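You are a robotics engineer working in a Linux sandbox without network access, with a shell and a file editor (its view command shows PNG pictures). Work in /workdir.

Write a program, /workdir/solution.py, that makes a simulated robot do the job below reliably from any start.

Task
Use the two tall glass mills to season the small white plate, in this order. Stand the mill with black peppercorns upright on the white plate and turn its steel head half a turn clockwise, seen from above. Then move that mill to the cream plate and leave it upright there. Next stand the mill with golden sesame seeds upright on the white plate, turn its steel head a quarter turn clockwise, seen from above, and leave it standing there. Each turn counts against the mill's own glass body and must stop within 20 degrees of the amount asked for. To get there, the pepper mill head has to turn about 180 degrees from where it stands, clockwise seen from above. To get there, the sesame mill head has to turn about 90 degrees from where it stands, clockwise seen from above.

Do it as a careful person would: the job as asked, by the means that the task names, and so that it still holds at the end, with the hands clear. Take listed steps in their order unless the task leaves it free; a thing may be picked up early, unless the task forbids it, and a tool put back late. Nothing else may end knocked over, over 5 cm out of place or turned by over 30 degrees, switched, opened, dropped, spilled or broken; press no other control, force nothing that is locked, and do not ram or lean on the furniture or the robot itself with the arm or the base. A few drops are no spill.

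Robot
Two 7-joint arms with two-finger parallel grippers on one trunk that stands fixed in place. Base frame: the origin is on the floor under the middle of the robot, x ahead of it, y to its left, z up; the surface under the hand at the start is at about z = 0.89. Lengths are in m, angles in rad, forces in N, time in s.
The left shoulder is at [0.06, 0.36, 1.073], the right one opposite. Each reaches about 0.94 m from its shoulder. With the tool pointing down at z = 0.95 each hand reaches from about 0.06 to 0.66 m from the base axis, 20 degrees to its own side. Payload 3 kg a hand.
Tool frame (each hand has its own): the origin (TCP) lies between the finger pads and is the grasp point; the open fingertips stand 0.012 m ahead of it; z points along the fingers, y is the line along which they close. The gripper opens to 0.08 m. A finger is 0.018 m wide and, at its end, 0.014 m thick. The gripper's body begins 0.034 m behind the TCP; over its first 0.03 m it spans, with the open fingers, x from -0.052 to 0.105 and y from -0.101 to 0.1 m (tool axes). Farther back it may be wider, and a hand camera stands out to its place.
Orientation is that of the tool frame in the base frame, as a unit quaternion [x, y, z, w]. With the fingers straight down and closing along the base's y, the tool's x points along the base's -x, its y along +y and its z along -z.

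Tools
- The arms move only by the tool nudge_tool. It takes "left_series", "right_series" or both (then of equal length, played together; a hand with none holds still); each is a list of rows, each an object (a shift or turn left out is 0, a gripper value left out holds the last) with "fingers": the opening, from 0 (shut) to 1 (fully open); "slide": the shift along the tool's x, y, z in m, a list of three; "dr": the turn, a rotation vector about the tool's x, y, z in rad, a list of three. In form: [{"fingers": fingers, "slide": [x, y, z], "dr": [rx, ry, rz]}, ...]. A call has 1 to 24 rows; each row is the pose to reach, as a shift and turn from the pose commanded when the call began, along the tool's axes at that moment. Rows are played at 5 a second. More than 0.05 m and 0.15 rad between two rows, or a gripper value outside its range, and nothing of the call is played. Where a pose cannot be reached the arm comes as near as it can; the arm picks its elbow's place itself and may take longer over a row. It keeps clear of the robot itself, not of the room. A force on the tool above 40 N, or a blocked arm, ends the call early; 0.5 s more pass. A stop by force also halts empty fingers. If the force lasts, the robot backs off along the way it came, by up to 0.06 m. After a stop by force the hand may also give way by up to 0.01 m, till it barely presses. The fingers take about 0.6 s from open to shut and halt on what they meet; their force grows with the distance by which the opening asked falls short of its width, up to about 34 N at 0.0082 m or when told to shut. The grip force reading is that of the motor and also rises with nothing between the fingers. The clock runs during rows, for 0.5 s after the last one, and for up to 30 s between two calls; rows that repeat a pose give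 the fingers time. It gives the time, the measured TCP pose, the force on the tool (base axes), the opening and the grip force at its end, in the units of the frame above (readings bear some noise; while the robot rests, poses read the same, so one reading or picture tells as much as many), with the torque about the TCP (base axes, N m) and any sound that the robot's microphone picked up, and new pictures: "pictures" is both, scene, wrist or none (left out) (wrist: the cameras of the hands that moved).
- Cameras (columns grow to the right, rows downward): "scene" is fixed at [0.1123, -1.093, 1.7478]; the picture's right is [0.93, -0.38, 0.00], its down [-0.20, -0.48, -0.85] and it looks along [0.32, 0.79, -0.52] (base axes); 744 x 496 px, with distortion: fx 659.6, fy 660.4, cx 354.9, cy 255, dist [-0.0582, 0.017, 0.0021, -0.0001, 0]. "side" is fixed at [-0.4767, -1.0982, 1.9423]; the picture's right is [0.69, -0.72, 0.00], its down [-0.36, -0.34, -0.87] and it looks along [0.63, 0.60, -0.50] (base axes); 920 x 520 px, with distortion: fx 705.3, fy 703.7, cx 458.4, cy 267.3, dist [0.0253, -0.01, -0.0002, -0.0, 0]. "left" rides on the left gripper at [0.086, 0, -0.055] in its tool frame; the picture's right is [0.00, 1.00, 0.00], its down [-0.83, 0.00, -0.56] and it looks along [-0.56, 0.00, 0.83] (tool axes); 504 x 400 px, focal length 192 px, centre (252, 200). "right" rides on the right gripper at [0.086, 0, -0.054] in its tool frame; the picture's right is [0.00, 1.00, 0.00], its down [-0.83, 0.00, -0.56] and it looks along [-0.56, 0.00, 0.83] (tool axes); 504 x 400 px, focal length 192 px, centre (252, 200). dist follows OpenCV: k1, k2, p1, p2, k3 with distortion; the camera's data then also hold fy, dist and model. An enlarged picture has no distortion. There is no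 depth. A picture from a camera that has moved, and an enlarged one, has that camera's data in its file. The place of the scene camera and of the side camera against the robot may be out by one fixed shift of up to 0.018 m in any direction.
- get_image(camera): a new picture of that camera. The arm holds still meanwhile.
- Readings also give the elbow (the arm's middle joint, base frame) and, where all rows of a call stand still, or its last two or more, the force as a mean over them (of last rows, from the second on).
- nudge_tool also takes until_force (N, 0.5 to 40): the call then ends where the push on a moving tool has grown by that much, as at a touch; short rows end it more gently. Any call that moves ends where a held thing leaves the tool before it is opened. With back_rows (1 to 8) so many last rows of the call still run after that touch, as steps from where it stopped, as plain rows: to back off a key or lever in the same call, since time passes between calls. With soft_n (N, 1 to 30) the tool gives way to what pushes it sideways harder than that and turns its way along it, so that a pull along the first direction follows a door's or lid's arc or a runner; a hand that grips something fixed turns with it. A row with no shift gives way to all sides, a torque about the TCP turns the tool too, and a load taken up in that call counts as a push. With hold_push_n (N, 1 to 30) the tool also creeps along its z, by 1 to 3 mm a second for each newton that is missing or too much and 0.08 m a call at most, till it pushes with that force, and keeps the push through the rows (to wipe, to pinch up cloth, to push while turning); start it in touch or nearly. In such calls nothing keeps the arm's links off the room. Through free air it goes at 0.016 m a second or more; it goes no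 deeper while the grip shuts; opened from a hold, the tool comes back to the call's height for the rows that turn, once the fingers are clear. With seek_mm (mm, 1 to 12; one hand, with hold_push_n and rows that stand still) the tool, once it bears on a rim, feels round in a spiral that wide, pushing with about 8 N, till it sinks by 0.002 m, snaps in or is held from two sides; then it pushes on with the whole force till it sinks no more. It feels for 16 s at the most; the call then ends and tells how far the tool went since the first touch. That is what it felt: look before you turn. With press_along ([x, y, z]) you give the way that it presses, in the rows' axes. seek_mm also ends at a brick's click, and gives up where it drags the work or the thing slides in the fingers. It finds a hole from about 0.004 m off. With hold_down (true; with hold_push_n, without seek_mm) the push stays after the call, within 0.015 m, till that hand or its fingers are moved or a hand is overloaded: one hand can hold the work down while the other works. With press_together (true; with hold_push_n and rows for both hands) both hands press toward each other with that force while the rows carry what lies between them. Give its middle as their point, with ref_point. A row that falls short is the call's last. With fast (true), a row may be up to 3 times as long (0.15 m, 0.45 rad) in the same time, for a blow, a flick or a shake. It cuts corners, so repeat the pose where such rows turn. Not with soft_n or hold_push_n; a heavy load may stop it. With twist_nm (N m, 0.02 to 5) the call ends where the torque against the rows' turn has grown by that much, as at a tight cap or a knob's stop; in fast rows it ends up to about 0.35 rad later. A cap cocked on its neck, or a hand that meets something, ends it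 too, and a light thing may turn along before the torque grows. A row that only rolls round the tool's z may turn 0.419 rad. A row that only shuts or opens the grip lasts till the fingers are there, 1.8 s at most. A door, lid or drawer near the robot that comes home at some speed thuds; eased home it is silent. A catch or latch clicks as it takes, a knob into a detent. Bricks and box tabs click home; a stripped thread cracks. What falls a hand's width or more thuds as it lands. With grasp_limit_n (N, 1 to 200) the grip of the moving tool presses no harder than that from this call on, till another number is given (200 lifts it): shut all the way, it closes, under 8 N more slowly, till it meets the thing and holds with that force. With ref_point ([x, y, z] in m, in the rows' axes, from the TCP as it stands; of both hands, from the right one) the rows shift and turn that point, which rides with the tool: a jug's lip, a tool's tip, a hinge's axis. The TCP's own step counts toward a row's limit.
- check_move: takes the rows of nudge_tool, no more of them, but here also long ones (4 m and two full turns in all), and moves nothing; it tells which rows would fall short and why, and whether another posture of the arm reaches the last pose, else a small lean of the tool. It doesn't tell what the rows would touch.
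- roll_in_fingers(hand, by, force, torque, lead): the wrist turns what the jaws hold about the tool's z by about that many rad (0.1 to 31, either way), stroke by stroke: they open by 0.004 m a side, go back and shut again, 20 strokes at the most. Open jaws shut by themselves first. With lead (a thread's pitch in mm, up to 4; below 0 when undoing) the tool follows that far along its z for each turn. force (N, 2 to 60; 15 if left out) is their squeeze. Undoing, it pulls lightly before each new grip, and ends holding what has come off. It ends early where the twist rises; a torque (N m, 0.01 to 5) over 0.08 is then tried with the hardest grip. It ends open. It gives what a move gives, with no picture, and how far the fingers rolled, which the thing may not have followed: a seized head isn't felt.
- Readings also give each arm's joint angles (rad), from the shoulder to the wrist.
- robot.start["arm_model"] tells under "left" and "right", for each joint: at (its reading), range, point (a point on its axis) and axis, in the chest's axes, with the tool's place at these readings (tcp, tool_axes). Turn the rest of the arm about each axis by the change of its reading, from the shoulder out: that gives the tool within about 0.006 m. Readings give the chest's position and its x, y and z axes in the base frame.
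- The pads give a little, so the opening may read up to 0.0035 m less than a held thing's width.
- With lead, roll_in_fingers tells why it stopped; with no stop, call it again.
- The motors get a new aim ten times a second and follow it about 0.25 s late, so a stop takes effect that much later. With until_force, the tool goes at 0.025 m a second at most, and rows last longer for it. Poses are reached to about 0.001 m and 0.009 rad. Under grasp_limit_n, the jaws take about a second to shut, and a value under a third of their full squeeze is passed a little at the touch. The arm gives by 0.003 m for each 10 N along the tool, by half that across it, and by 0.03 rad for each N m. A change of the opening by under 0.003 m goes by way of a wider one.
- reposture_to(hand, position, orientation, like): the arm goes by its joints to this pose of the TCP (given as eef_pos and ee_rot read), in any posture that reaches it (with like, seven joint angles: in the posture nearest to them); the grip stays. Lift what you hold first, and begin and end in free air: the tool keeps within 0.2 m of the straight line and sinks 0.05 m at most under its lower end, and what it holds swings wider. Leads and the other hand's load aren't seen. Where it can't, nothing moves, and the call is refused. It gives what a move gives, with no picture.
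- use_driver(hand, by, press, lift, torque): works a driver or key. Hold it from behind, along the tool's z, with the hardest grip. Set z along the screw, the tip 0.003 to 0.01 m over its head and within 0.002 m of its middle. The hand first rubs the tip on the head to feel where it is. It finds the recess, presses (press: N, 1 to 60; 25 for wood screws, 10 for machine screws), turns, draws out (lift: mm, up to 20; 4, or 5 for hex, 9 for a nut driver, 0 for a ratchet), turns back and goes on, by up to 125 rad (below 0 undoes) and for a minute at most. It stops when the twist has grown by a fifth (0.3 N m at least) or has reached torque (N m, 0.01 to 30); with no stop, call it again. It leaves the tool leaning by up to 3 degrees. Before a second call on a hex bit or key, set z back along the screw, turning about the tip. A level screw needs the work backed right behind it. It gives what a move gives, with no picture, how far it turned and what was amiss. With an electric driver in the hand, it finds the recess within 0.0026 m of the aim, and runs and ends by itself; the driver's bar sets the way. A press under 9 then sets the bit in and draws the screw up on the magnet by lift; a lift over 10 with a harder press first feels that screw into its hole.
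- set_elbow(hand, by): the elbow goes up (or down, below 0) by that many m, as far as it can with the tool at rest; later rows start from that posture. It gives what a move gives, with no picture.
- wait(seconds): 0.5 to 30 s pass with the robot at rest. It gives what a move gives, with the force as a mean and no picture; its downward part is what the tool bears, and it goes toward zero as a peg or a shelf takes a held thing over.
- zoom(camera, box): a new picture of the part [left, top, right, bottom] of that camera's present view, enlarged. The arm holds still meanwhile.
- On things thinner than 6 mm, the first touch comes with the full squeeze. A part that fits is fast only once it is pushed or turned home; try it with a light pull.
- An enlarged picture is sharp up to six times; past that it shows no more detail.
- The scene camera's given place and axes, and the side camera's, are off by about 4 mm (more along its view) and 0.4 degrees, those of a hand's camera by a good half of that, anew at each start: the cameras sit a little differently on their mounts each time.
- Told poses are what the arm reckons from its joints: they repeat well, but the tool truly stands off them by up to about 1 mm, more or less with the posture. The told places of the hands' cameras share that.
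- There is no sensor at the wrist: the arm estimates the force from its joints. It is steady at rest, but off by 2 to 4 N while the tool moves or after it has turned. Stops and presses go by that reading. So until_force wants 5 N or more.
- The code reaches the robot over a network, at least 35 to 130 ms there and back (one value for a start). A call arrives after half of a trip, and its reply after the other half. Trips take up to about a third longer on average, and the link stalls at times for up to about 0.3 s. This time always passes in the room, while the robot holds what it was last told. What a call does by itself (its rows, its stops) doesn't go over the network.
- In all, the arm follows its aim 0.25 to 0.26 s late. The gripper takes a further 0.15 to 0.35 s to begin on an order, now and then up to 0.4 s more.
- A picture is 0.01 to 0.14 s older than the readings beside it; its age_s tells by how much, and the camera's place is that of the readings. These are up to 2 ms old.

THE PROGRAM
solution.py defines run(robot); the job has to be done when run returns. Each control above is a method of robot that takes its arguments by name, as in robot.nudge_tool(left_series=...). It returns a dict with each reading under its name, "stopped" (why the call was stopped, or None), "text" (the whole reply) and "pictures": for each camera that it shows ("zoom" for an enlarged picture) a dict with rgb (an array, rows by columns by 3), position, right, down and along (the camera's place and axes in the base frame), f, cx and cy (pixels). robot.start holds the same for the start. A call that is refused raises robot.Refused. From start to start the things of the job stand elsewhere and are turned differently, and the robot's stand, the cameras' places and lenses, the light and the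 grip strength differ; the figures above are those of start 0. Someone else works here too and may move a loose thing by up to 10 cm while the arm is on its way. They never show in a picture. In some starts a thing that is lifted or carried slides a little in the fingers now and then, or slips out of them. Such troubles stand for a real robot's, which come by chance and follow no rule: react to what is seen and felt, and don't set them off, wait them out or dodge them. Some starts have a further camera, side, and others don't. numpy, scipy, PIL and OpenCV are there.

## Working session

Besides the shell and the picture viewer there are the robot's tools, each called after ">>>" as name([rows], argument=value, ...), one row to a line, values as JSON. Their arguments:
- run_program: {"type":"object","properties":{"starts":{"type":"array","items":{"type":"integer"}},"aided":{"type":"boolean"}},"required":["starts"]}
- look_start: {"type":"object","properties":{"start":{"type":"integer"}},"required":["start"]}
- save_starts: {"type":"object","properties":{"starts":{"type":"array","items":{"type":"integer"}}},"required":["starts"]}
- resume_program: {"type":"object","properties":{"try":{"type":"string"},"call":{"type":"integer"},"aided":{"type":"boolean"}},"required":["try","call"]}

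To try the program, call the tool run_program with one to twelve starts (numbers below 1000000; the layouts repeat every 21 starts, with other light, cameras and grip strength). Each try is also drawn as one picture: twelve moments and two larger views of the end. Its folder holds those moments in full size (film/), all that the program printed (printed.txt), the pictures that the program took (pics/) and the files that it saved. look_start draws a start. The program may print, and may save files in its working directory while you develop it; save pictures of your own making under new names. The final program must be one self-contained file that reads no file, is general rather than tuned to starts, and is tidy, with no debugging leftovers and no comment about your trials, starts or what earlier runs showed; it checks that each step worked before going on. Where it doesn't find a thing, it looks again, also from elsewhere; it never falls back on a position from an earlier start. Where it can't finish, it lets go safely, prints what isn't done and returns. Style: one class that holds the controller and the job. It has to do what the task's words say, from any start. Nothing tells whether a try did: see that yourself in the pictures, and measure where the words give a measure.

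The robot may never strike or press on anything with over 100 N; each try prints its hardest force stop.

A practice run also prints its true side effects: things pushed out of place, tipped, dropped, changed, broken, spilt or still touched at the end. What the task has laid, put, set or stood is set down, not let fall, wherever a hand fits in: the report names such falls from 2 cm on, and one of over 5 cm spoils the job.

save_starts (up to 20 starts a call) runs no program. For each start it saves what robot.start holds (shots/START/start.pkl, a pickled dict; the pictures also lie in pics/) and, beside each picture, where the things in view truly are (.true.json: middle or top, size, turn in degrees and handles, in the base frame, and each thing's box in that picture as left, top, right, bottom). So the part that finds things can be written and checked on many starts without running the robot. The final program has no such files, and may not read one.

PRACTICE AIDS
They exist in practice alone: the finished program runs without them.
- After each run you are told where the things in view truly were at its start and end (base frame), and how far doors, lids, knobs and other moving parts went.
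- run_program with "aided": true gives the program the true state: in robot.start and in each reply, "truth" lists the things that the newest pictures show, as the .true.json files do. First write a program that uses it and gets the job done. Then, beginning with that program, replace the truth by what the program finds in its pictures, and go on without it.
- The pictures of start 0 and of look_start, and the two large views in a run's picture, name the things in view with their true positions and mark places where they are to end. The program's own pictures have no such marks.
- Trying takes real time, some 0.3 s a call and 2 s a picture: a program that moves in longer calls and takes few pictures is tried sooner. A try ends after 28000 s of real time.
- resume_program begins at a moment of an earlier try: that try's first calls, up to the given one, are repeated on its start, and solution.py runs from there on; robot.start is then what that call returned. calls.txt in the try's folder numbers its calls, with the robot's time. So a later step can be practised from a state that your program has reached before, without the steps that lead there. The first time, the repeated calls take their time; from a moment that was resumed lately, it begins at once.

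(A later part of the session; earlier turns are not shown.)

View /workdir/runs/018_start2108/film.png

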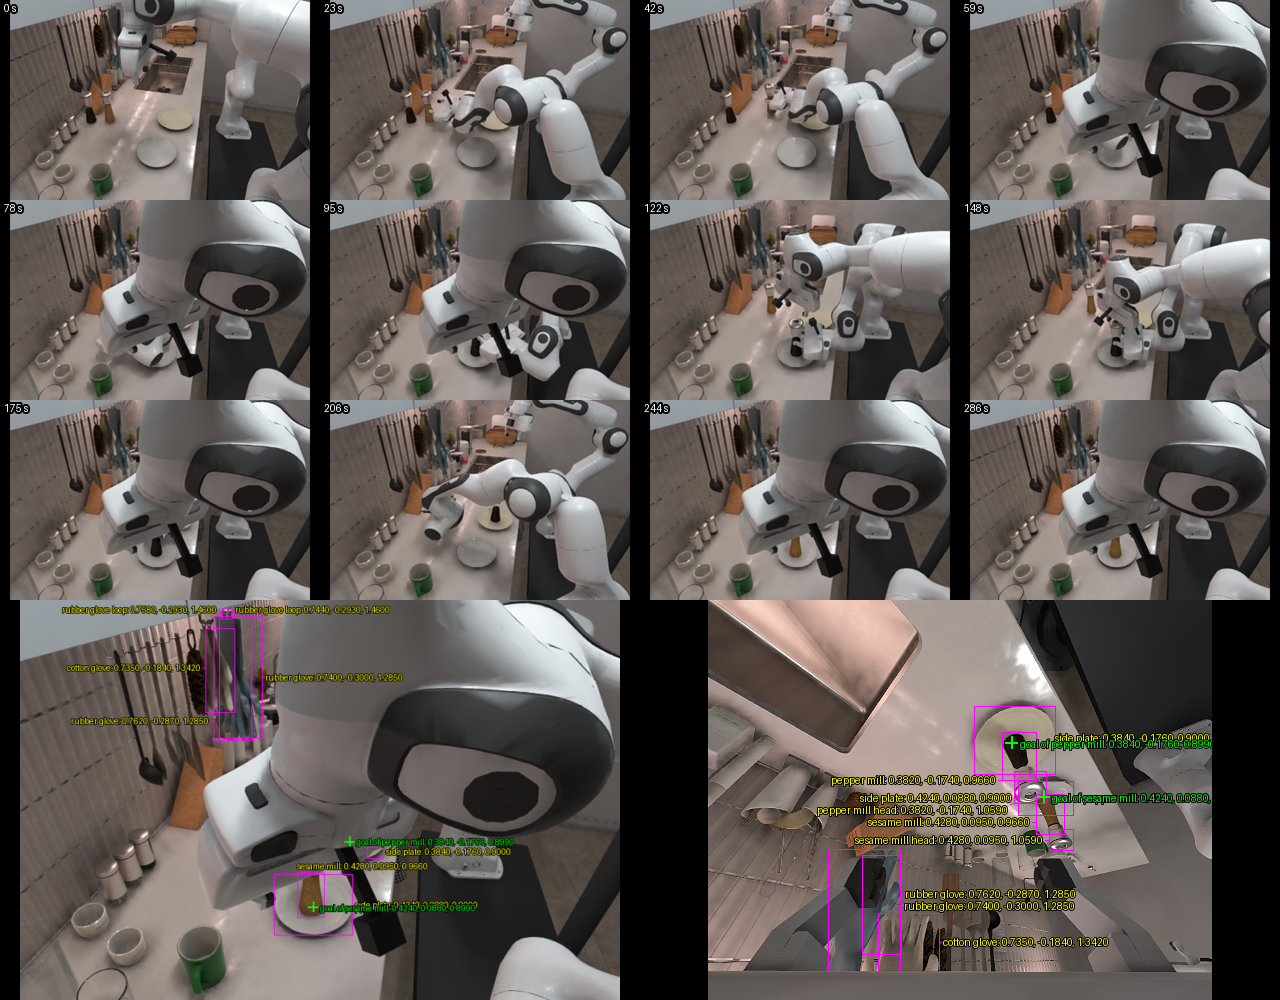

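>>> run_program(starts=[2111,2112,2113,2114,2115,2116,2117,2118,2119,2120], aided=false)

```text
start 2111: the program ran to its end; ended at 256 s after 180 calls; force stops 0; side effects: none; picture: runs/019_start2111/film.png
truly, at the start (base frame, m): pepper mill middle [0.792, 0.037, 0.959], turned 149.0 degrees; side plate middle [0.342, 0.194, 0.9], turned 147.0 degrees; pepper mill head middle [0.792, 0.037, 1.053], turned to 0.0 degrees (shut 0.0, open 360.0); side plate middle [0.638, -0.333, 0.9], turned -31.0 degrees; sesame mill middle [0.799, -0.064, 0.959], turned 19.0 degrees; sesame mill head middle [0.799, -0.064, 1.053], turned to 0.0 degrees (shut 0.0, open 360.0); cotton glove middle [0.735, -0.234, 1.342], its own corners [[0.681, -0.184, 1.339], [0.697, -0.215, 1.267], [0.772, -0.276, 1.265], [0.761, -0.247, 1.436]], 22% lying open; rubber glove middle [0.74, -0.349, 1.285], its own corners [[0.672, -0.311, 1.217], [0.675, -0.33, 1.226], [0.799, -0.384, 1.149], [0.775, -0.357, 1.449]], 15% lying open; cotton glove loop middle [0.744, -0.232, 1.447], turned -91.0 degrees; palm scrubber middle [0.736, -0.132, 1.36], turned -150.0 degrees; cotton glove middle [0.767, -0.23, 1.342], its own corners [[0.73, -0.188, 1.265], [0.741, -0.217, 1.436], [0.821, -0.28, 1.339], [0.805, -0.249, 1.267]], 23% lying open; palm scrubber middle [0.754, -0.163, 1.352], turned -150.0 degrees; rubber glove middle [0.762, -0.336, 1.285], its own corners [[0.696, -0.294, 1.217], [0.727, -0.329, 1.448], [0.826, -0.361, 1.149], [0.805, -0.343, 1.234]], 16% lying open; rubber glove loop middle [0.744, -0.343, 1.46], turned -91.0 degrees; cotton glove loop middle [0.758, -0.232, 1.447], turned -91.0 degrees; ladle middle [0.743, 0.086, 1.326], turned -38.0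 degrees
truly, at the end (base frame, m): pepper mill middle [0.639, -0.333, 0.966], turned -176.0 degrees; side plate middle [0.342, 0.194, 0.9], turned 147.0 degrees; pepper mill head middle [0.639, -0.333, 1.059], turned to -180.5 degrees (shut 0.0, open 360.0); side plate middle [0.638, -0.333, 0.9], turned -31.0 degrees; sesame mill middle [0.34, 0.193, 0.966], turned 56.0 degrees; sesame mill head middle [0.34, 0.193, 1.059], turned to -89.5 degrees (shut 0.0, open 360.0); rubber glove middle [0.74, -0.349, 1.285], its own corners [[0.672, -0.311, 1.217], [0.675, -0.33, 1.226], [0.799, -0.384, 1.149], [0.775, -0.357, 1.449]], 15% lying open; rubber glove middle [0.762, -0.336, 1.285], its own corners [[0.696, -0.294, 1.217], [0.727, -0.329, 1.448], [0.826, -0.361, 1.149], [0.805, -0.343, 1.234]], 16% lying open; cotton glove middle [0.735, -0.234, 1.342], its own corners [[0.681, -0.184, 1.339], [0.697, -0.215, 1.267], [0.772, -0.276, 1.265], [0.761, -0.247, 1.436]], 22% lying open; rubber glove loop middle [0.744, -0.343, 1.46], turned -91.0 degrees; rubber glove loop middle [0.758, -0.343, 1.46], turned -91.0 degrees
truly, parts that move: pepper mill head turns from 0 (shut) to 360 (open) degrees: 0 at the start, -180.5 to 0 on the way, -180.5 at the end; sesame mill head turns from 0 (shut) to 360 (open) degrees: 0 at the start, -89.5 to 0 on the way, -89.5 at the end; kitchen scale tare button slides from 0 (shut) to 2 (open) mm: -0 at the start, -0 to -0 on the way, -0 at the end; small tongs arm turns from 0 (shut) to 3 (open) degrees: -0 at the start, -0 to -0 on the way, -0 at the end
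Done: turned the pepper mill by 180 and the sesame mill by 89 degrees.

start 2112: the program ran to its end; ended at 227 s after 170 calls; force stops 0; side effects: none; picture: runs/019_start2112/film.png
truly, at the start (base frame, m): pepper mill middle [0.791, -0.061, 0.959], turned 177.0 degrees; side plate middle [0.413, 0.085, 0.9], turned -3.0 degrees; pepper mill head middle [0.791, -0.061, 1.053], turned to 0.0 degrees (shut 0.0, open 360.0); side plate middle [0.552, -0.378, 0.9], turned -165.0 degrees; sesame mill middle [0.736, -0.162, 0.959], turned -42.0 degrees; sesame mill head middle [0.736, -0.162, 1.053], turned to 0.0 degrees (shut 0.0, open 360.0); ladle middle [0.793, 0.086, 1.326], turned -38.0 degrees; serving spoon middle [0.796, 0.049, 1.323], turned -38.0 degrees; narrow turner middle [0.794, 0.001, 1.327], turned -38.0 degrees; cotton glove middle [0.785, -0.234, 1.342], its own corners [[0.731, -0.184, 1.339], [0.747, -0.215, 1.267], [0.822, -0.276, 1.265], [0.811, -0.247, 1.436]], 22% lying open; rubber glove middle [0.79, -0.349, 1.285], its own corners [[0.722, -0.311, 1.217], [0.725, -0.33, 1.226], [0.849, -0.384, 1.149], [0.825, -0.357, 1.449]], 15% lying open; wide turner middle [0.796, -0.044, 1.32], turned -38.0 degrees; rubber glove middle [0.812, -0.336, 1.285], its own corners [[0.746, -0.294, 1.217], [0.777, -0.329, 1.448], [0.876, -0.361, 1.149], [0.855, -0.343, 1.234]], 16% lying open; cotton glove middle [0.817, -0.23, 1.342], its own corners [[0.78, -0.188, 1.265], [0.791, -0.217, 1.436], [0.871, -0.28, 1.339], [0.855, -0.249, 1.267]], 23% lying open; palm scrubber middle [0.786, -0.132, 1.36], turned -150.0 degrees; palm scrubber middle [0.804, -0.163, 1.352], turned -150.0 degrees
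truly, at the end (base frame, m): pepper mill middle [0.551, -0.378, 0.966], turned -163.0 degrees; side plate middle [0.413, 0.085, 0.9], turned -3.0 degrees; pepper mill head middle [0.551, -0.378, 1.059], turned to -179.3 degrees (shut 0.0, open 360.0); side plate middle [0.552, -0.378, 0.9], turned -165.0 degrees; sesame mill middle [0.412, 0.082, 0.966], turned -44.0 degrees; sesame mill head middle [0.412, 0.082, 1.059], turned to -90.3 degrees (shut 0.0, open 360.0); rubber glove middle [0.79, -0.349, 1.285], its own corners [[0.722, -0.311, 1.217], [0.725, -0.33, 1.226], [0.849, -0.384, 1.149], [0.825, -0.357, 1.449]], 15% lying open
truly, parts that move: pepper mill head turns from 0 (shut) to 360 (open) degrees: 0 at the start, -179.3 to 0 on the way, -179.3 at the end; sesame mill head turns from 0 (shut) to 360 (open) degrees: 0 at the start, -90.3 to 0 on the way, -90.3 at the end; cutlery drawer slides from 0 (shut) to 420 (open) mm: 0 at the start, 0 to 0 on the way, 0 at the end; small tongs arm turns from 0 (shut) to 3 (open) degrees: -0 at the start, -0 to -0 on the way, -0 at the end; filter tap lever turns from 0 (shut) to 35 (open) degrees: -0 at the start, -0 to -0 on the way, -0 at the end; long tongs arm turns from 0 (shut) to 4 (open) degrees: -0 at the start, -0 to -0 on the way, -0 at the end
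Done: turned the pepper mill by 180 and the sesame mill by 91 degrees.

start 2113: the program ran to its end; ended at 237 s after 171 calls; force stops 0; side effects: none; picture: runs/019_start2113/film.png
truly, at the start (base frame, m): pepper mill middle [0.846, 0.103, 0.959], turned -133.0 degrees; side plate middle [0.543, 0.19, 0.9], turned -16.0 degrees; pepper mill head middle [0.846, 0.103, 1.053], turned to 0.0 degrees (shut 0.0, open 360.0); side plate middle [0.59, -0.215, 0.9], turned -155.0 degrees; sesame mill middle [0.825, -0.013, 0.959], turned 132.0 degrees; sesame mill head middle [0.825, -0.013, 1.053], turned to 0.0 degrees (shut 0.0, open 360.0); serving spoon middle [0.846, 0.199, 1.323], turned -38.0 degrees; ladle middle [0.843, 0.236, 1.326], turned -38.0 degrees; narrow turner middle [0.844, 0.151, 1.327], turned -38.0 degrees; wide turner middle [0.846, 0.106, 1.32], turned -38.0 degrees; wooden spatula middle [0.845, 0.055, 1.285], turned -38.0 degrees; palm scrubber middle [0.836, 0.018, 1.36], turned -150.0 degrees; cotton glove middle [0.835, -0.084, 1.342], its own corners [[0.781, -0.034, 1.339], [0.797, -0.065, 1.267], [0.872, -0.126, 1.265], [0.861, -0.097, 1.436]], 22% lying open; rubber glove middle [0.84, -0.199, 1.285], its own corners [[0.772, -0.161, 1.217], [0.775, -0.18, 1.226], [0.899, -0.234, 1.149], [0.875, -0.207, 1.449]], 15% lying open; rubber glove loop middle [0.844, -0.193, 1.46], turned -91.0 degrees; cotton glove loop middle [0.844, -0.082, 1.447], turned -91.0 degrees
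truly, at the end (base frame, m): pepper mill middle [0.589, -0.215, 0.966], turned -134.0 degrees; side plate middle [0.543, 0.19, 0.9], turned -16.0 degrees; pepper mill head middle [0.589, -0.215, 1.059], turned to -179.3 degrees (shut 0.0, open 360.0); side plate middle [0.59, -0.215, 0.9], turned -155.0 degrees; sesame mill middle [0.542, 0.188, 0.966], turned 132.0 degrees; sesame mill head middle [0.542, 0.188, 1.059], turned to -89.4 degrees (shut 0.0, open 360.0)
truly, parts that move: pepper mill head turns from 0 (shut) to 360 (open) degrees: 0 at the start, -179.3 to 0 on the way, -179.3 at the end; sesame mill head turns from 0 (shut) to 360 (open) degrees: 0 at the start, -89.4 to 0 on the way, -89.4 at the end; filter tap lever turns from 0 (shut) to 35 (open) degrees: -0 at the start, -0 to -0 on the way, -0 at the end; small tongs arm turns from 0 (shut) to 3 (open) degrees: -0 at the start, -0 to -0 on the way, -0 at the end; long tongs arm turns from 0 (shut) to 4 (open) degrees: -0 at the start, -0 to -0 on the way, -0 at the end
Done: turned the pepper mill by 179 and the sesame mill by 90 degrees.

start 2114: the program ran to its end; ended at 258 s after 183 calls; force stops 0; side effects: none; picture: runs/019_start2114/film.png
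truly, at the start (base frame, m): pepper mill middle [0.737, 0.077, 0.959], turned 14.0 degrees; side plate middle [0.423, 0.063, 0.9], turned -113.0 degrees; pepper mill head middle [0.737, 0.077, 1.053], turned to 0.0 degrees (shut 0.0, open 360.0); side plate middle [0.468, -0.272, 0.9], turned 37.0 degrees; sesame mill middle [0.793, -0.009, 0.959], turned -99.0 degrees; sesame mill head middle [0.793, -0.009, 1.053], turned to 0.0 degrees (shut 0.0, open 360.0); rubber glove middle [0.79, -0.249, 1.285], its own corners [[0.722, -0.211, 1.217], [0.725, -0.23, 1.226], [0.849, -0.284, 1.149], [0.825, -0.257, 1.449]], 15% lying open; cotton glove middle [0.785, -0.134, 1.342], its own corners [[0.731, -0.084, 1.339], [0.747, -0.115, 1.267], [0.822, -0.176, 1.265], [0.811, -0.147, 1.436]], 22% lying open; rubber glove middle [0.812, -0.236, 1.285], its own corners [[0.746, -0.194, 1.217], [0.777, -0.229, 1.448], [0.876, -0.261, 1.149], [0.855, -0.243, 1.234]], 16% lying open; ladle middle [0.793, 0.186, 1.326], turned -38.0 degrees; serving spoon middle [0.796, 0.149, 1.323], turned -38.0 degrees; narrow turner middle [0.794, 0.101, 1.327], turned -38.0 degrees; cotton glove middle [0.817, -0.13, 1.342], its own corners [[0.78, -0.088, 1.265], [0.791, -0.117, 1.436], [0.871, -0.18, 1.339], [0.855, -0.149, 1.267]], 23% lying open; wide turner middle [0.796, 0.056, 1.32], turned -38.0 degrees; palm scrubber middle [0.804, -0.063, 1.352], turned -150.0 degrees; palm scrubber middle [0.786, -0.032, 1.36], turned -150.0 degrees
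truly, at the end (base frame, m): pepper mill middle [0.466, -0.27, 0.966], turned 15.0 degrees; side plate middle [0.423, 0.063, 0.9], turned -113.0 degrees; pepper mill head middle [0.466, -0.27, 1.059], turned to -179.8 degrees (shut 0.0, open 360.0); side plate middle [0.468, -0.272, 0.9], turned 37.0 degrees; sesame mill middle [0.423, 0.063, 0.966], turned -99.0 degrees; sesame mill head middle [0.423, 0.063, 1.059], turned to -89.9 degrees (shut 0.0, open 360.0)
truly, parts that move: pepper mill head turns from 0 (shut) to 360 (open) degrees: 0 at the start, -179.9 to 0 on the way, -179.8 at the end; sesame mill head turns from 0 (shut) to 360 (open) degrees: 0 at the start, -89.9 to 0 on the way, -89.9 at the end; filter tap lever turns from 0 (shut) to 35 (open) degrees: -0 at the start, -0 to -0 on the way, -0 at the end
Done: turned the pepper mill by 180 and the sesame mill by 90 degrees.

start 2115: the program ran to its end; ended at 249 s after 181 calls; force stops 0; side effects: none; picture: runs/019_start2115/film.png
truly, at the start (base frame, m): pepper mill middle [0.783, 0.104, 0.959], turned -175.0 degrees; side plate middle [0.549, 0.127, 0.9], turned -31.0 degrees; pepper mill head middle [0.783, 0.104, 1.053], turned to 0.0 degrees (shut 0.0, open 360.0); side plate middle [0.593, -0.234, 0.9], turned 47.0 degrees; sesame mill middle [0.897, 0.063, 0.959], turned 89.0 degrees; sesame mill head middle [0.897, 0.063, 1.053], turned to 0.0 degrees (shut 0.0, open 360.0); ladle middle [0.743, 0.236, 1.326], turned -38.0 degrees; rubber glove middle [0.74, -0.2, 1.285], its own corners [[0.672, -0.161, 1.217], [0.675, -0.18, 1.226], [0.799, -0.234, 1.149], [0.775, -0.208, 1.449]], 15% lying open; serving spoon middle [0.746, 0.199, 1.323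], turned -38.0 degrees; cotton glove middle [0.735, -0.084, 1.342], its own corners [[0.681, -0.034, 1.339], [0.697, -0.065, 1.267], [0.772, -0.126, 1.265], [0.761, -0.097, 1.436]], 22% lying open; rubber glove middle [0.762, -0.187, 1.285], its own corners [[0.696, -0.144, 1.217], [0.727, -0.179, 1.448], [0.826, -0.212, 1.149], [0.805, -0.194, 1.234]], 16% lying open; narrow turner middle [0.745, 0.151, 1.327], turned -38.0 degrees; cotton glove loop middle [0.744, -0.082, 1.447], turned -91.0 degrees; cotton glove middle [0.767, -0.08, 1.342], its own corners [[0.73, -0.038, 1.265], [0.741, -0.067, 1.436], [0.821, -0.13, 1.339], [0.805, -0.099, 1.267]], 23% lying open; wide turner middle [0.746, 0.106, 1.32], turned -38.0 degrees; palm scrubber middle [0.754, -0.013, 1.352], turned -150.0 degrees
truly, at the end (base frame, m): pepper mill middle [0.595, -0.233, 0.966], turned -175.0 degrees; side plate middle [0.549, 0.127, 0.9], turned -31.0 degrees; pepper mill head middle [0.595, -0.233, 1.059], turned to -178.7 degrees (shut 0.0, open 360.0); side plate middle [0.593, -0.234, 0.9], turned 47.0 degrees; sesame mill middle [0.549, 0.126, 0.966], turned 88.0 degrees; sesame mill head middle [0.549, 0.126, 1.059], turned to -89.7 degrees (shut 0.0, open 360.0); ladle middle [0.743, 0.236, 1.326], turned -38.0 degrees; mug middle [0.58, 0.42, 0.937], turned 110.0 degrees; rubber glove middle [0.74, -0.2, 1.285], its own corners [[0.672, -0.161, 1.217], [0.675, -0.18, 1.226], [0.799, -0.234, 1.149], [0.775, -0.208, 1.449]], 15% lying open; serving spoon middle [0.746, 0.199, 1.323], turned -38.0 degrees
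truly, parts that move: pepper mill head turns from 0 (shut) to 360 (open) degrees: 0 at the start, -178.7 to 0 on the way, -178.7 at the end; sesame mill head turns from 0 (shut) to 360 (open) degrees: 0 at the start, -89.7 to 0 on the way, -89.7 at the end; filter tap lever turns from 0 (shut) to 35 (open) degrees: -0 at the start, -0 to -0 on the way, -0 at the end; hand soap pump slides from 0 (shut) to 16 (open) mm: -0 at the start, -0 to -0 on the way, -0 at the end; small tongs arm turns from 0 (shut) to 3 (open) degrees: -0 at the start, -0 to -0 on the way, -0 at the end
Done: turned the pepper mill by 179 and the sesame mill by 90 degrees.

start 2116: the program ran to its end; ended at 245 s after 169 calls; force stops 0; side effects: none; picture: runs/019_start2116/film.png
truly, at the start (base frame, m): pepper mill middle [0.782, -0.007, 0.959], turned -156.0 degrees; side plate middle [0.56, 0.029, 0.9], turned -12.0 degrees; pepper mill head middle [0.782, -0.007, 1.053], turned to 0.0 degrees (shut 0.0, open 360.0); side plate middle [0.395, -0.29, 0.9], turned -42.0 degrees; sesame mill middle [0.769, -0.112, 0.959], turned -42.0 degrees; sesame mill head middle [0.769, -0.112, 1.053], turned to 0.0 degrees (shut 0.0, open 360.0); ladle middle [0.743, 0.136, 1.326], turned -38.0 degrees; serving spoon middle [0.746, 0.099, 1.323], turned -38.0 degrees; rubber glove middle [0.74, -0.299, 1.285], its own corners [[0.672, -0.261, 1.217], [0.675, -0.28, 1.226], [0.799, -0.334, 1.149], [0.775, -0.307, 1.449]], 15% lying open; cotton glove middle [0.735, -0.184, 1.342], its own corners [[0.681, -0.134, 1.339], [0.697, -0.165, 1.267], [0.772, -0.226, 1.265], [0.761, -0.197, 1.436]], 22% lying open; narrow turner middle [0.744, 0.051, 1.327], turned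 -38.0 degrees; rubber glove middle [0.762, -0.286, 1.285], its own corners [[0.696, -0.244, 1.217], [0.727, -0.279, 1.448], [0.826, -0.311, 1.149], [0.805, -0.293, 1.234]], 16% lying open; rubber glove loop middle [0.744, -0.293, 1.46], turned -91.0 degrees; rubber glove loop middle [0.758, -0.293, 1.46], turned -91.0 degrees; cotton glove loop middle [0.744, -0.182, 1.447], turned -91.0 degrees; cotton glove middle [0.767, -0.18, 1.342], its own corners [[0.73, -0.138, 1.265], [0.741, -0.167, 1.436], [0.821, -0.23, 1.339], [0.805, -0.199, 1.267]], 23% lying open
truly, at the end (base frame, m): pepper mill middle [0.395, -0.29, 0.966], turned -156.0 degrees; side plate middle [0.56, 0.029, 0.9], turned -12.0 degrees; pepper mill head middle [0.395, -0.29, 1.059], turned to -179.6 degrees (shut 0.0, open 360.0); side plate middle [0.395, -0.29, 0.9], turned -42.0 degrees; sesame mill middle [0.559, 0.03, 0.966], turned -42.0 degrees; sesame mill head middle [0.559, 0.03, 1.059], turned to -90.3 degrees (shut 0.0, open 360.0); rubber glove middle [0.74, -0.299, 1.285], its own corners [[0.672, -0.261, 1.217], [0.675, -0.28, 1.226], [0.799, -0.334, 1.149], [0.775, -0.307, 1.449]], 15% lying open; rubber glove middle [0.762, -0.286, 1.285], its own corners [[0.696, -0.244, 1.217], [0.727, -0.279, 1.448], [0.826, -0.311, 1.149], [0.805, -0.293, 1.234]], 16% lying open; rubber glove loop middle [0.744, -0.293, 1.46], turned -91.0 degrees; cotton glove middle [0.735, -0.184, 1.342], its own corners [[0.681, -0.134, 1.339], [0.697, -0.165, 1.267], [0.772, -0.226, 1.265], [0.761, -0.197, 1.436]], 22% lying open; rubber glove loop middle [0.758, -0.293, 1.46], turned -91.0 degrees
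truly, parts that move: pepper mill head turns from 0 (shut) to 360 (open) degrees: 0 at the start, -179.6 to 0 on the way, -179.6 at the end; sesame mill head turns from 0 (shut) to 360 (open) degrees: 0 at the start, -90.3 to 0 on the way, -90.3 at the end; filter tap lever turns from 0 (shut) to 35 (open) degrees: -0 at the start, -0 to -0 on the way, -0 at the end; small tongs arm turns from 0 (shut) to 3 (open) degrees: -0 at the start, -0 to -0 on the way, -0 at the end
Done: turned the pepper mill by 180 and the sesame mill by 90 degrees.

start 2117: the program ran to its end; ended at 237 s after 170 calls; force stops 0; side effects: none; picture: runs/019_start2117/film.png
truly, at the start (base frame, m): pepper mill middle [0.75, 0.05, 0.959], turned -31.0 degrees; side plate middle [0.522, 0.058, 0.9], turned -98.0 degrees; pepper mill head middle [0.75, 0.05, 1.053], turned to 0.0 degrees (shut 0.0, open 360.0); side plate middle [0.362, -0.234, 0.9], turned -128.0 degrees; sesame mill middle [0.79, -0.068, 0.959], turned -161.0 degrees; sesame mill head middle [0.79, -0.068, 1.053], turned to 0.0 degrees (shut 0.0, open 360.0); cotton glove middle [0.735, -0.234, 1.342], its own corners [[0.681, -0.184, 1.339], [0.697, -0.215, 1.267], [0.772, -0.276, 1.265], [0.761, -0.247, 1.436]], 22% lying open; palm scrubber middle [0.736, -0.132, 1.36], turned -150.0 degrees; palm scrubber middle [0.754, -0.163, 1.352], turned -150.0 degrees; cotton glove loop middle [0.744, -0.232, 1.447], turned -91.0 degrees; cotton glove middle [0.767, -0.23, 1.342], its own corners [[0.73, -0.188, 1.265], [0.741, -0.217, 1.436], [0.821, -0.28, 1.339], [0.805, -0.249, 1.267]], 23% lying open; wooden spatula middle [0.745, -0.095, 1.285], turned -38.0 degrees; cotton glove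 loop middle [0.758, -0.232, 1.447], turned -91.0 degrees; rubber glove middle [0.74, -0.349, 1.285], its own corners [[0.672, -0.311, 1.217], [0.675, -0.33, 1.226], [0.799, -0.384, 1.149], [0.775, -0.357, 1.449]], 15% lying open; wide turner middle [0.746, -0.044, 1.32], turned -38.0 degrees; rubber glove loop middle [0.744, -0.343, 1.46], turned -91.0 degrees
truly, at the end (base frame, m): pepper mill middle [0.362, -0.233, 0.966], turned -27.0 degrees; side plate middle [0.522, 0.058, 0.9], turned -98.0 degrees; pepper mill head middle [0.362, -0.233, 1.059], turned to -179.6 degrees (shut 0.0, open 360.0); side plate middle [0.362, -0.234, 0.9], turned -127.0 degrees; sesame mill middle [0.521, 0.056, 0.966], turned -161.0 degrees; sesame mill head middle [0.521, 0.056, 1.059], turned to -90.7 degrees (shut 0.0, open 360.0); rubber glove middle [0.74, -0.349, 1.285], its own corners [[0.672, -0.311, 1.217], [0.675, -0.33, 1.226], [0.799, -0.384, 1.149], [0.775, -0.357, 1.449]], 15% lying open; rubber glove middle [0.762, -0.336, 1.285], its own corners [[0.696, -0.294, 1.217], [0.727, -0.329, 1.448], [0.826, -0.361, 1.149], [0.805, -0.343, 1.234]], 16% lying open; cotton glove middle [0.735, -0.234, 1.342], its own corners [[0.681, -0.184, 1.339], [0.697, -0.215, 1.267], [0.772, -0.276, 1.265], [0.761, -0.247, 1.436]], 22% lying open; rubber glove loop middle [0.744, -0.343, 1.46], turned -91.0 degrees; rubber glove loop middle [0.758, -0.343, 1.46], turned -91.0 degrees
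truly, parts that move: pepper mill head turns from 0 (shut) to 360 (open) degrees: 0 at the start, -179.6 to 0 on the way, -179.6 at the end; sesame mill head turns from 0 (shut) to 360 (open) degrees: 0 at the start, -90.7 to 0 on the way, -90.7 at the end
Done: turned the pepper mill by 180 and the sesame mill by 91 degrees.

start 2118: the program ran to its end; ended at 323 s after 224 calls; force stops 0; side effects: none; picture: runs/019_start2118/film.png
truly, at the start (base frame, m): pepper mill middle [0.89, 0.012, 0.959], turned -90.0 degrees; side plate middle [0.707, 0.057, 0.9], turned 91.0 degrees; pepper mill head middle [0.89, 0.012, 1.053], turned to 0.0 degrees (shut 0.0, open 360.0); side plate middle [0.436, -0.321, 0.9], turned 90.0 degrees; sesame mill middle [0.89, -0.056, 0.959], turned -90.0 degrees; sesame mill head middle [0.89, -0.056, 1.053], turned to -0.0 degrees (shut 0.0, open 360.0); rubber glove middle [0.74, -0.299, 1.285], its own corners [[0.672, -0.261, 1.217], [0.675, -0.28, 1.226], [0.799, -0.334, 1.149], [0.775, -0.307, 1.449]], 15% lying open; cotton glove middle [0.735, -0.184, 1.342], its own corners [[0.681, -0.134, 1.339], [0.697, -0.165, 1.267], [0.772, -0.226, 1.265], [0.761, -0.197, 1.436]], 22% lying open; rubber glove middle [0.762, -0.286, 1.285], its own corners [[0.696, -0.244, 1.217], [0.727, -0.279, 1.448], [0.826, -0.311, 1.149], [0.805, -0.293, 1.234]], 16% lying open; cotton glove middle [0.767, -0.18, 1.342], its own corners [[0.73, -0.138, 1.265], [0.741, -0.167, 1.436], [0.821, -0.23, 1.339], [0.805, -0.199, 1.267]], 23% lying open; ladle middle [0.743, 0.136, 1.326], turned -38.0 degrees; serving spoon middle [0.746, 0.099, 1.323], turned -38.0 degrees; palm scrubber middle [0.754, -0.113, 1.352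], turned -150.0 degrees; palm scrubber middle [0.736, -0.082, 1.36], turned -150.0 degrees; narrow turner middle [0.744, 0.051, 1.327], turned -38.0 degrees; wide turner middle [0.746, 0.006, 1.32], turned -38.0 degrees
truly, at the end (base frame, m): pepper mill middle [0.432, -0.322, 0.966], turned -114.0 degrees; side plate middle [0.707, 0.057, 0.9], turned 91.0 degrees; pepper mill head middle [0.432, -0.322, 1.059], turned to -178.6 degrees (shut 0.0, open 360.0); side plate middle [0.436, -0.321, 0.9], turned 90.0 degrees; sesame mill middle [0.709, 0.06, 0.966], turned -90.0 degrees; sesame mill head middle [0.709, 0.06, 1.059], turned to -89.3 degrees (shut 0.0, open 360.0); rubber glove middle [0.739, -0.299, 1.285], its own corners [[0.67, -0.259, 1.218], [0.673, -0.278, 1.227], [0.795, -0.334, 1.148], [0.775, -0.308, 1.449]], 15% lying open; rubber glove middle [0.76, -0.287, 1.285], its own corners [[0.695, -0.242, 1.218], [0.727, -0.278, 1.448], [0.822, -0.314, 1.149], [0.803, -0.295, 1.233]], 16% lying open; cotton glove middle [0.735, -0.184, 1.342], its own corners [[0.681, -0.134, 1.339], [0.697, -0.165, 1.267], [0.772, -0.226, 1.265], [0.761, -0.197, 1.436]], 22% lying open
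truly, parts that move: pepper mill head turns from 0 (shut) to 360 (open) degrees: 0 at the start, -178.6 to 0 on the way, -178.6 at the end; sesame mill head turns from 0 (shut) to 360 (open) degrees: -0 at the start, -89.3 to -0 on the way, -89.3 at the end; filter tap lever turns from 0 (shut) to 35 (open) degrees: -0 at the start, -0 to -0 on the way, -0 at the end; kitchen scale tare button slides from 0 (shut) to 2 (open) mm: -0 at the start, -0 to -0 on the way, -0 at the end; downlight switch turns from -5 (shut) to 5 (open) degrees: 5 at the start, 5 to 5 on the way, 5 at the end
Done: turned the pepper mill by 180 and the sesame mill by 90 degrees.

start 2119: the program ran to its end; ended at 284 s after 219 calls; force stops 0; side effects: none; picture: runs/019_start2119/film.png
truly, at the start (base frame, m): pepper mill middle [0.802, 0.034, 0.959], turned -34.0 degrees; side plate middle [0.612, 0.06, 0.9], turned -177.0 degrees; pepper mill head middle [0.802, 0.034, 1.053], turned to 0.0 degrees (shut 0.0, open 360.0); side plate middle [0.414, -0.194, 0.9], turned 47.0 degrees; sesame mill middle [0.769, -0.124, 0.959], turned 94.0 degrees; sesame mill head middle [0.769, -0.124, 1.053], turned to 0.0 degrees (shut 0.0, open 360.0); cotton glove middle [0.735, -0.184, 1.342], its own corners [[0.681, -0.134, 1.339], [0.697, -0.165, 1.267], [0.772, -0.226, 1.265], [0.761, -0.197, 1.436]], 22% lying open; ladle middle [0.743, 0.136, 1.326], turned -38.0 degrees; rubber glove middle [0.74, -0.299, 1.285], its own corners [[0.672, -0.261, 1.217], [0.675, -0.28, 1.226], [0.799, -0.334, 1.149], [0.775, -0.307, 1.449]], 15% lying open; serving spoon middle [0.746, 0.099, 1.323], turned -38.0 degrees; cotton glove loop middle [0.744, -0.182, 1.447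], turned -91.0 degrees; narrow turner middle [0.744, 0.051, 1.327], turned -38.0 degrees; rubber glove middle [0.762, -0.286, 1.285], its own corners [[0.696, -0.244, 1.217], [0.727, -0.279, 1.448], [0.826, -0.311, 1.149], [0.805, -0.293, 1.234]], 16% lying open; cotton glove middle [0.767, -0.18, 1.342], its own corners [[0.73, -0.138, 1.265], [0.741, -0.167, 1.436], [0.821, -0.23, 1.339], [0.805, -0.199, 1.267]], 23% lying open; palm scrubber middle [0.736, -0.082, 1.36], turned -150.0 degrees; palm scrubber middle [0.754, -0.113, 1.352], turned -150.0 degrees
truly, at the end (base frame, m): pepper mill middle [0.414, -0.192, 0.966], turned -33.0 degrees; side plate middle [0.612, 0.06, 0.9], turned -177.0 degrees; pepper mill head middle [0.414, -0.192, 1.059], turned to -178.8 degrees (shut 0.0, open 360.0); side plate middle [0.414, -0.194, 0.9], turned 47.0 degrees; sesame mill middle [0.606, 0.056, 0.966], turned 104.0 degrees; sesame mill head middle [0.606, 0.056, 1.059], turned to -90.0 degrees (shut 0.0, open 360.0); rubber glove middle [0.74, -0.299, 1.285], its own corners [[0.672, -0.261, 1.217], [0.675, -0.28, 1.226], [0.799, -0.334, 1.149], [0.775, -0.307, 1.449]], 15% lying open; rubber glove middle [0.762, -0.286, 1.285], its own corners [[0.696, -0.244, 1.217], [0.727, -0.279, 1.448], [0.826, -0.311, 1.149], [0.805, -0.293, 1.234]], 16% lying open; rubber glove loop middle [0.744, -0.293, 1.46], turned -91.0 degrees; cotton glove middle [0.735, -0.184, 1.342], its own corners [[0.681, -0.134, 1.339], [0.697, -0.165, 1.267], [0.772, -0.226, 1.265], [0.761, -0.197, 1.436]], 22% lying open; rubber glove loop middle [0.758, -0.293, 1.46], turned -91.0 degrees
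truly, parts that move: pepper mill head turns from 0 (shut) to 360 (open) degrees: 0 at the start, -178.8 to 0 on the way, -178.8 at the end; sesame mill head turns from 0 (shut) to 360 (open) degrees: 0 at the start, -90 to 0 on the way, -90 at the end; room light switch turns from -5 (shut) to 5 (open) degrees: 5 at the start, 5 to 5 on the way, 5 at the end; downlight switch turns from -5 (shut) to 5 (open) degrees: 5 at the start, 5 to 5 on the way, 5 at the end; kitchen scale tare button slides from 0 (shut) to 2 (open) mm: -0 at the start, -0 to -0 on the way, -0 at the end
Done: turned the pepper mill by 179 and the sesame mill by 90 degrees.

start 2120: the program ran to its end; ended at 259 s after 180 calls; force stops 0; side effects: none; picture: runs/019_start2120/film.png
truly, at the start (base frame, m): pepper mill middle [0.8, 0.11, 0.959], turned -136.0 degrees; side plate middle [0.434, 0.108, 0.9], turned 105.0 degrees; pepper mill head middle [0.8, 0.11, 1.053], turned to 0.0 degrees (shut 0.0, open 360.0); side plate middle [0.677, -0.261, 0.9], turned 79.0 degrees; sesame mill middle [0.801, -0.028, 0.959], turned -24.0 degrees; sesame mill head middle [0.801, -0.028, 1.053], turned to 0.0 degrees (shut 0.0, open 360.0); ladle middle [0.743, 0.136, 1.326], turned -38.0 degrees; serving spoon middle [0.746, 0.099, 1.323], turned -38.0 degrees; cotton glove middle [0.735, -0.184, 1.342], its own corners [[0.681, -0.134, 1.339], [0.697, -0.165, 1.267], [0.772, -0.226, 1.265], [0.761, -0.197, 1.436]], 22% lying open; narrow turner middle [0.744, 0.051, 1.327], turned -38.0 degrees; cotton glove loop middle [0.744, -0.182, 1.447], turned -91.0 degrees; palm scrubber middle [0.736, -0.082, 1.36], turned -150.0 degrees; cotton glove loop middle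 [0.758, -0.182, 1.447], turned -91.0 degrees; wide turner middle [0.746, 0.006, 1.32], turned -38.0 degrees; palm scrubber middle [0.754, -0.113, 1.352], turned -150.0 degrees; cotton glove middle [0.767, -0.18, 1.342], its own corners [[0.73, -0.138, 1.265], [0.741, -0.167, 1.436], [0.821, -0.23, 1.339], [0.805, -0.199, 1.267]], 23% lying open
truly, at the end (base frame, m): pepper mill middle [0.676, -0.258, 0.966], turned -154.0 degrees; side plate middle [0.434, 0.108, 0.9], turned 105.0 degrees; pepper mill head middle [0.676, -0.258, 1.059], turned to -180.0 degrees (shut 0.0, open 360.0); side plate middle [0.677, -0.261, 0.9], turned 79.0 degrees; sesame mill middle [0.44, 0.116, 0.966], turned -15.0 degrees; sesame mill head middle [0.44, 0.116, 1.059], turned to -89.9 degrees (shut 0.0, open 360.0); rubber glove middle [0.739, -0.299, 1.285], its own corners [[0.67, -0.259, 1.218], [0.673, -0.278, 1.227], [0.795, -0.334, 1.148], [0.775, -0.308, 1.449]], 16% lying open; rubber glove middle [0.76, -0.287, 1.285], its own corners [[0.695, -0.242, 1.218], [0.727, -0.278, 1.448], [0.822, -0.314, 1.149], [0.803, -0.295, 1.233]], 16% lying open; cotton glove middle [0.735, -0.184, 1.342], its own corners [[0.681, -0.134, 1.339], [0.697, -0.165, 1.267], [0.772, -0.226, 1.265], [0.761, -0.197, 1.436]], 22% lying open
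truly, parts that move: pepper mill head turns from 0 (shut) to 360 (open) degrees: 0 at the start, -180 to 0.2 on the way, -180 at the end; sesame mill head turns from 0 (shut) to 360 (open) degrees: 0 at the start, -89.9 to 0 on the way, -89.9 at the end; small tongs arm turns from 0 (shut) to 3 (open) degrees: -0 at the start, -0 to -0 on the way, -0 at the end; filter tap lever turns from 0 (shut) to 35 (open) degrees: -0 at the start, -0 to -0 on the way, -0 at the end
Done: turned the pepper mill by 180 and the sesame mill by 90 degrees.
```

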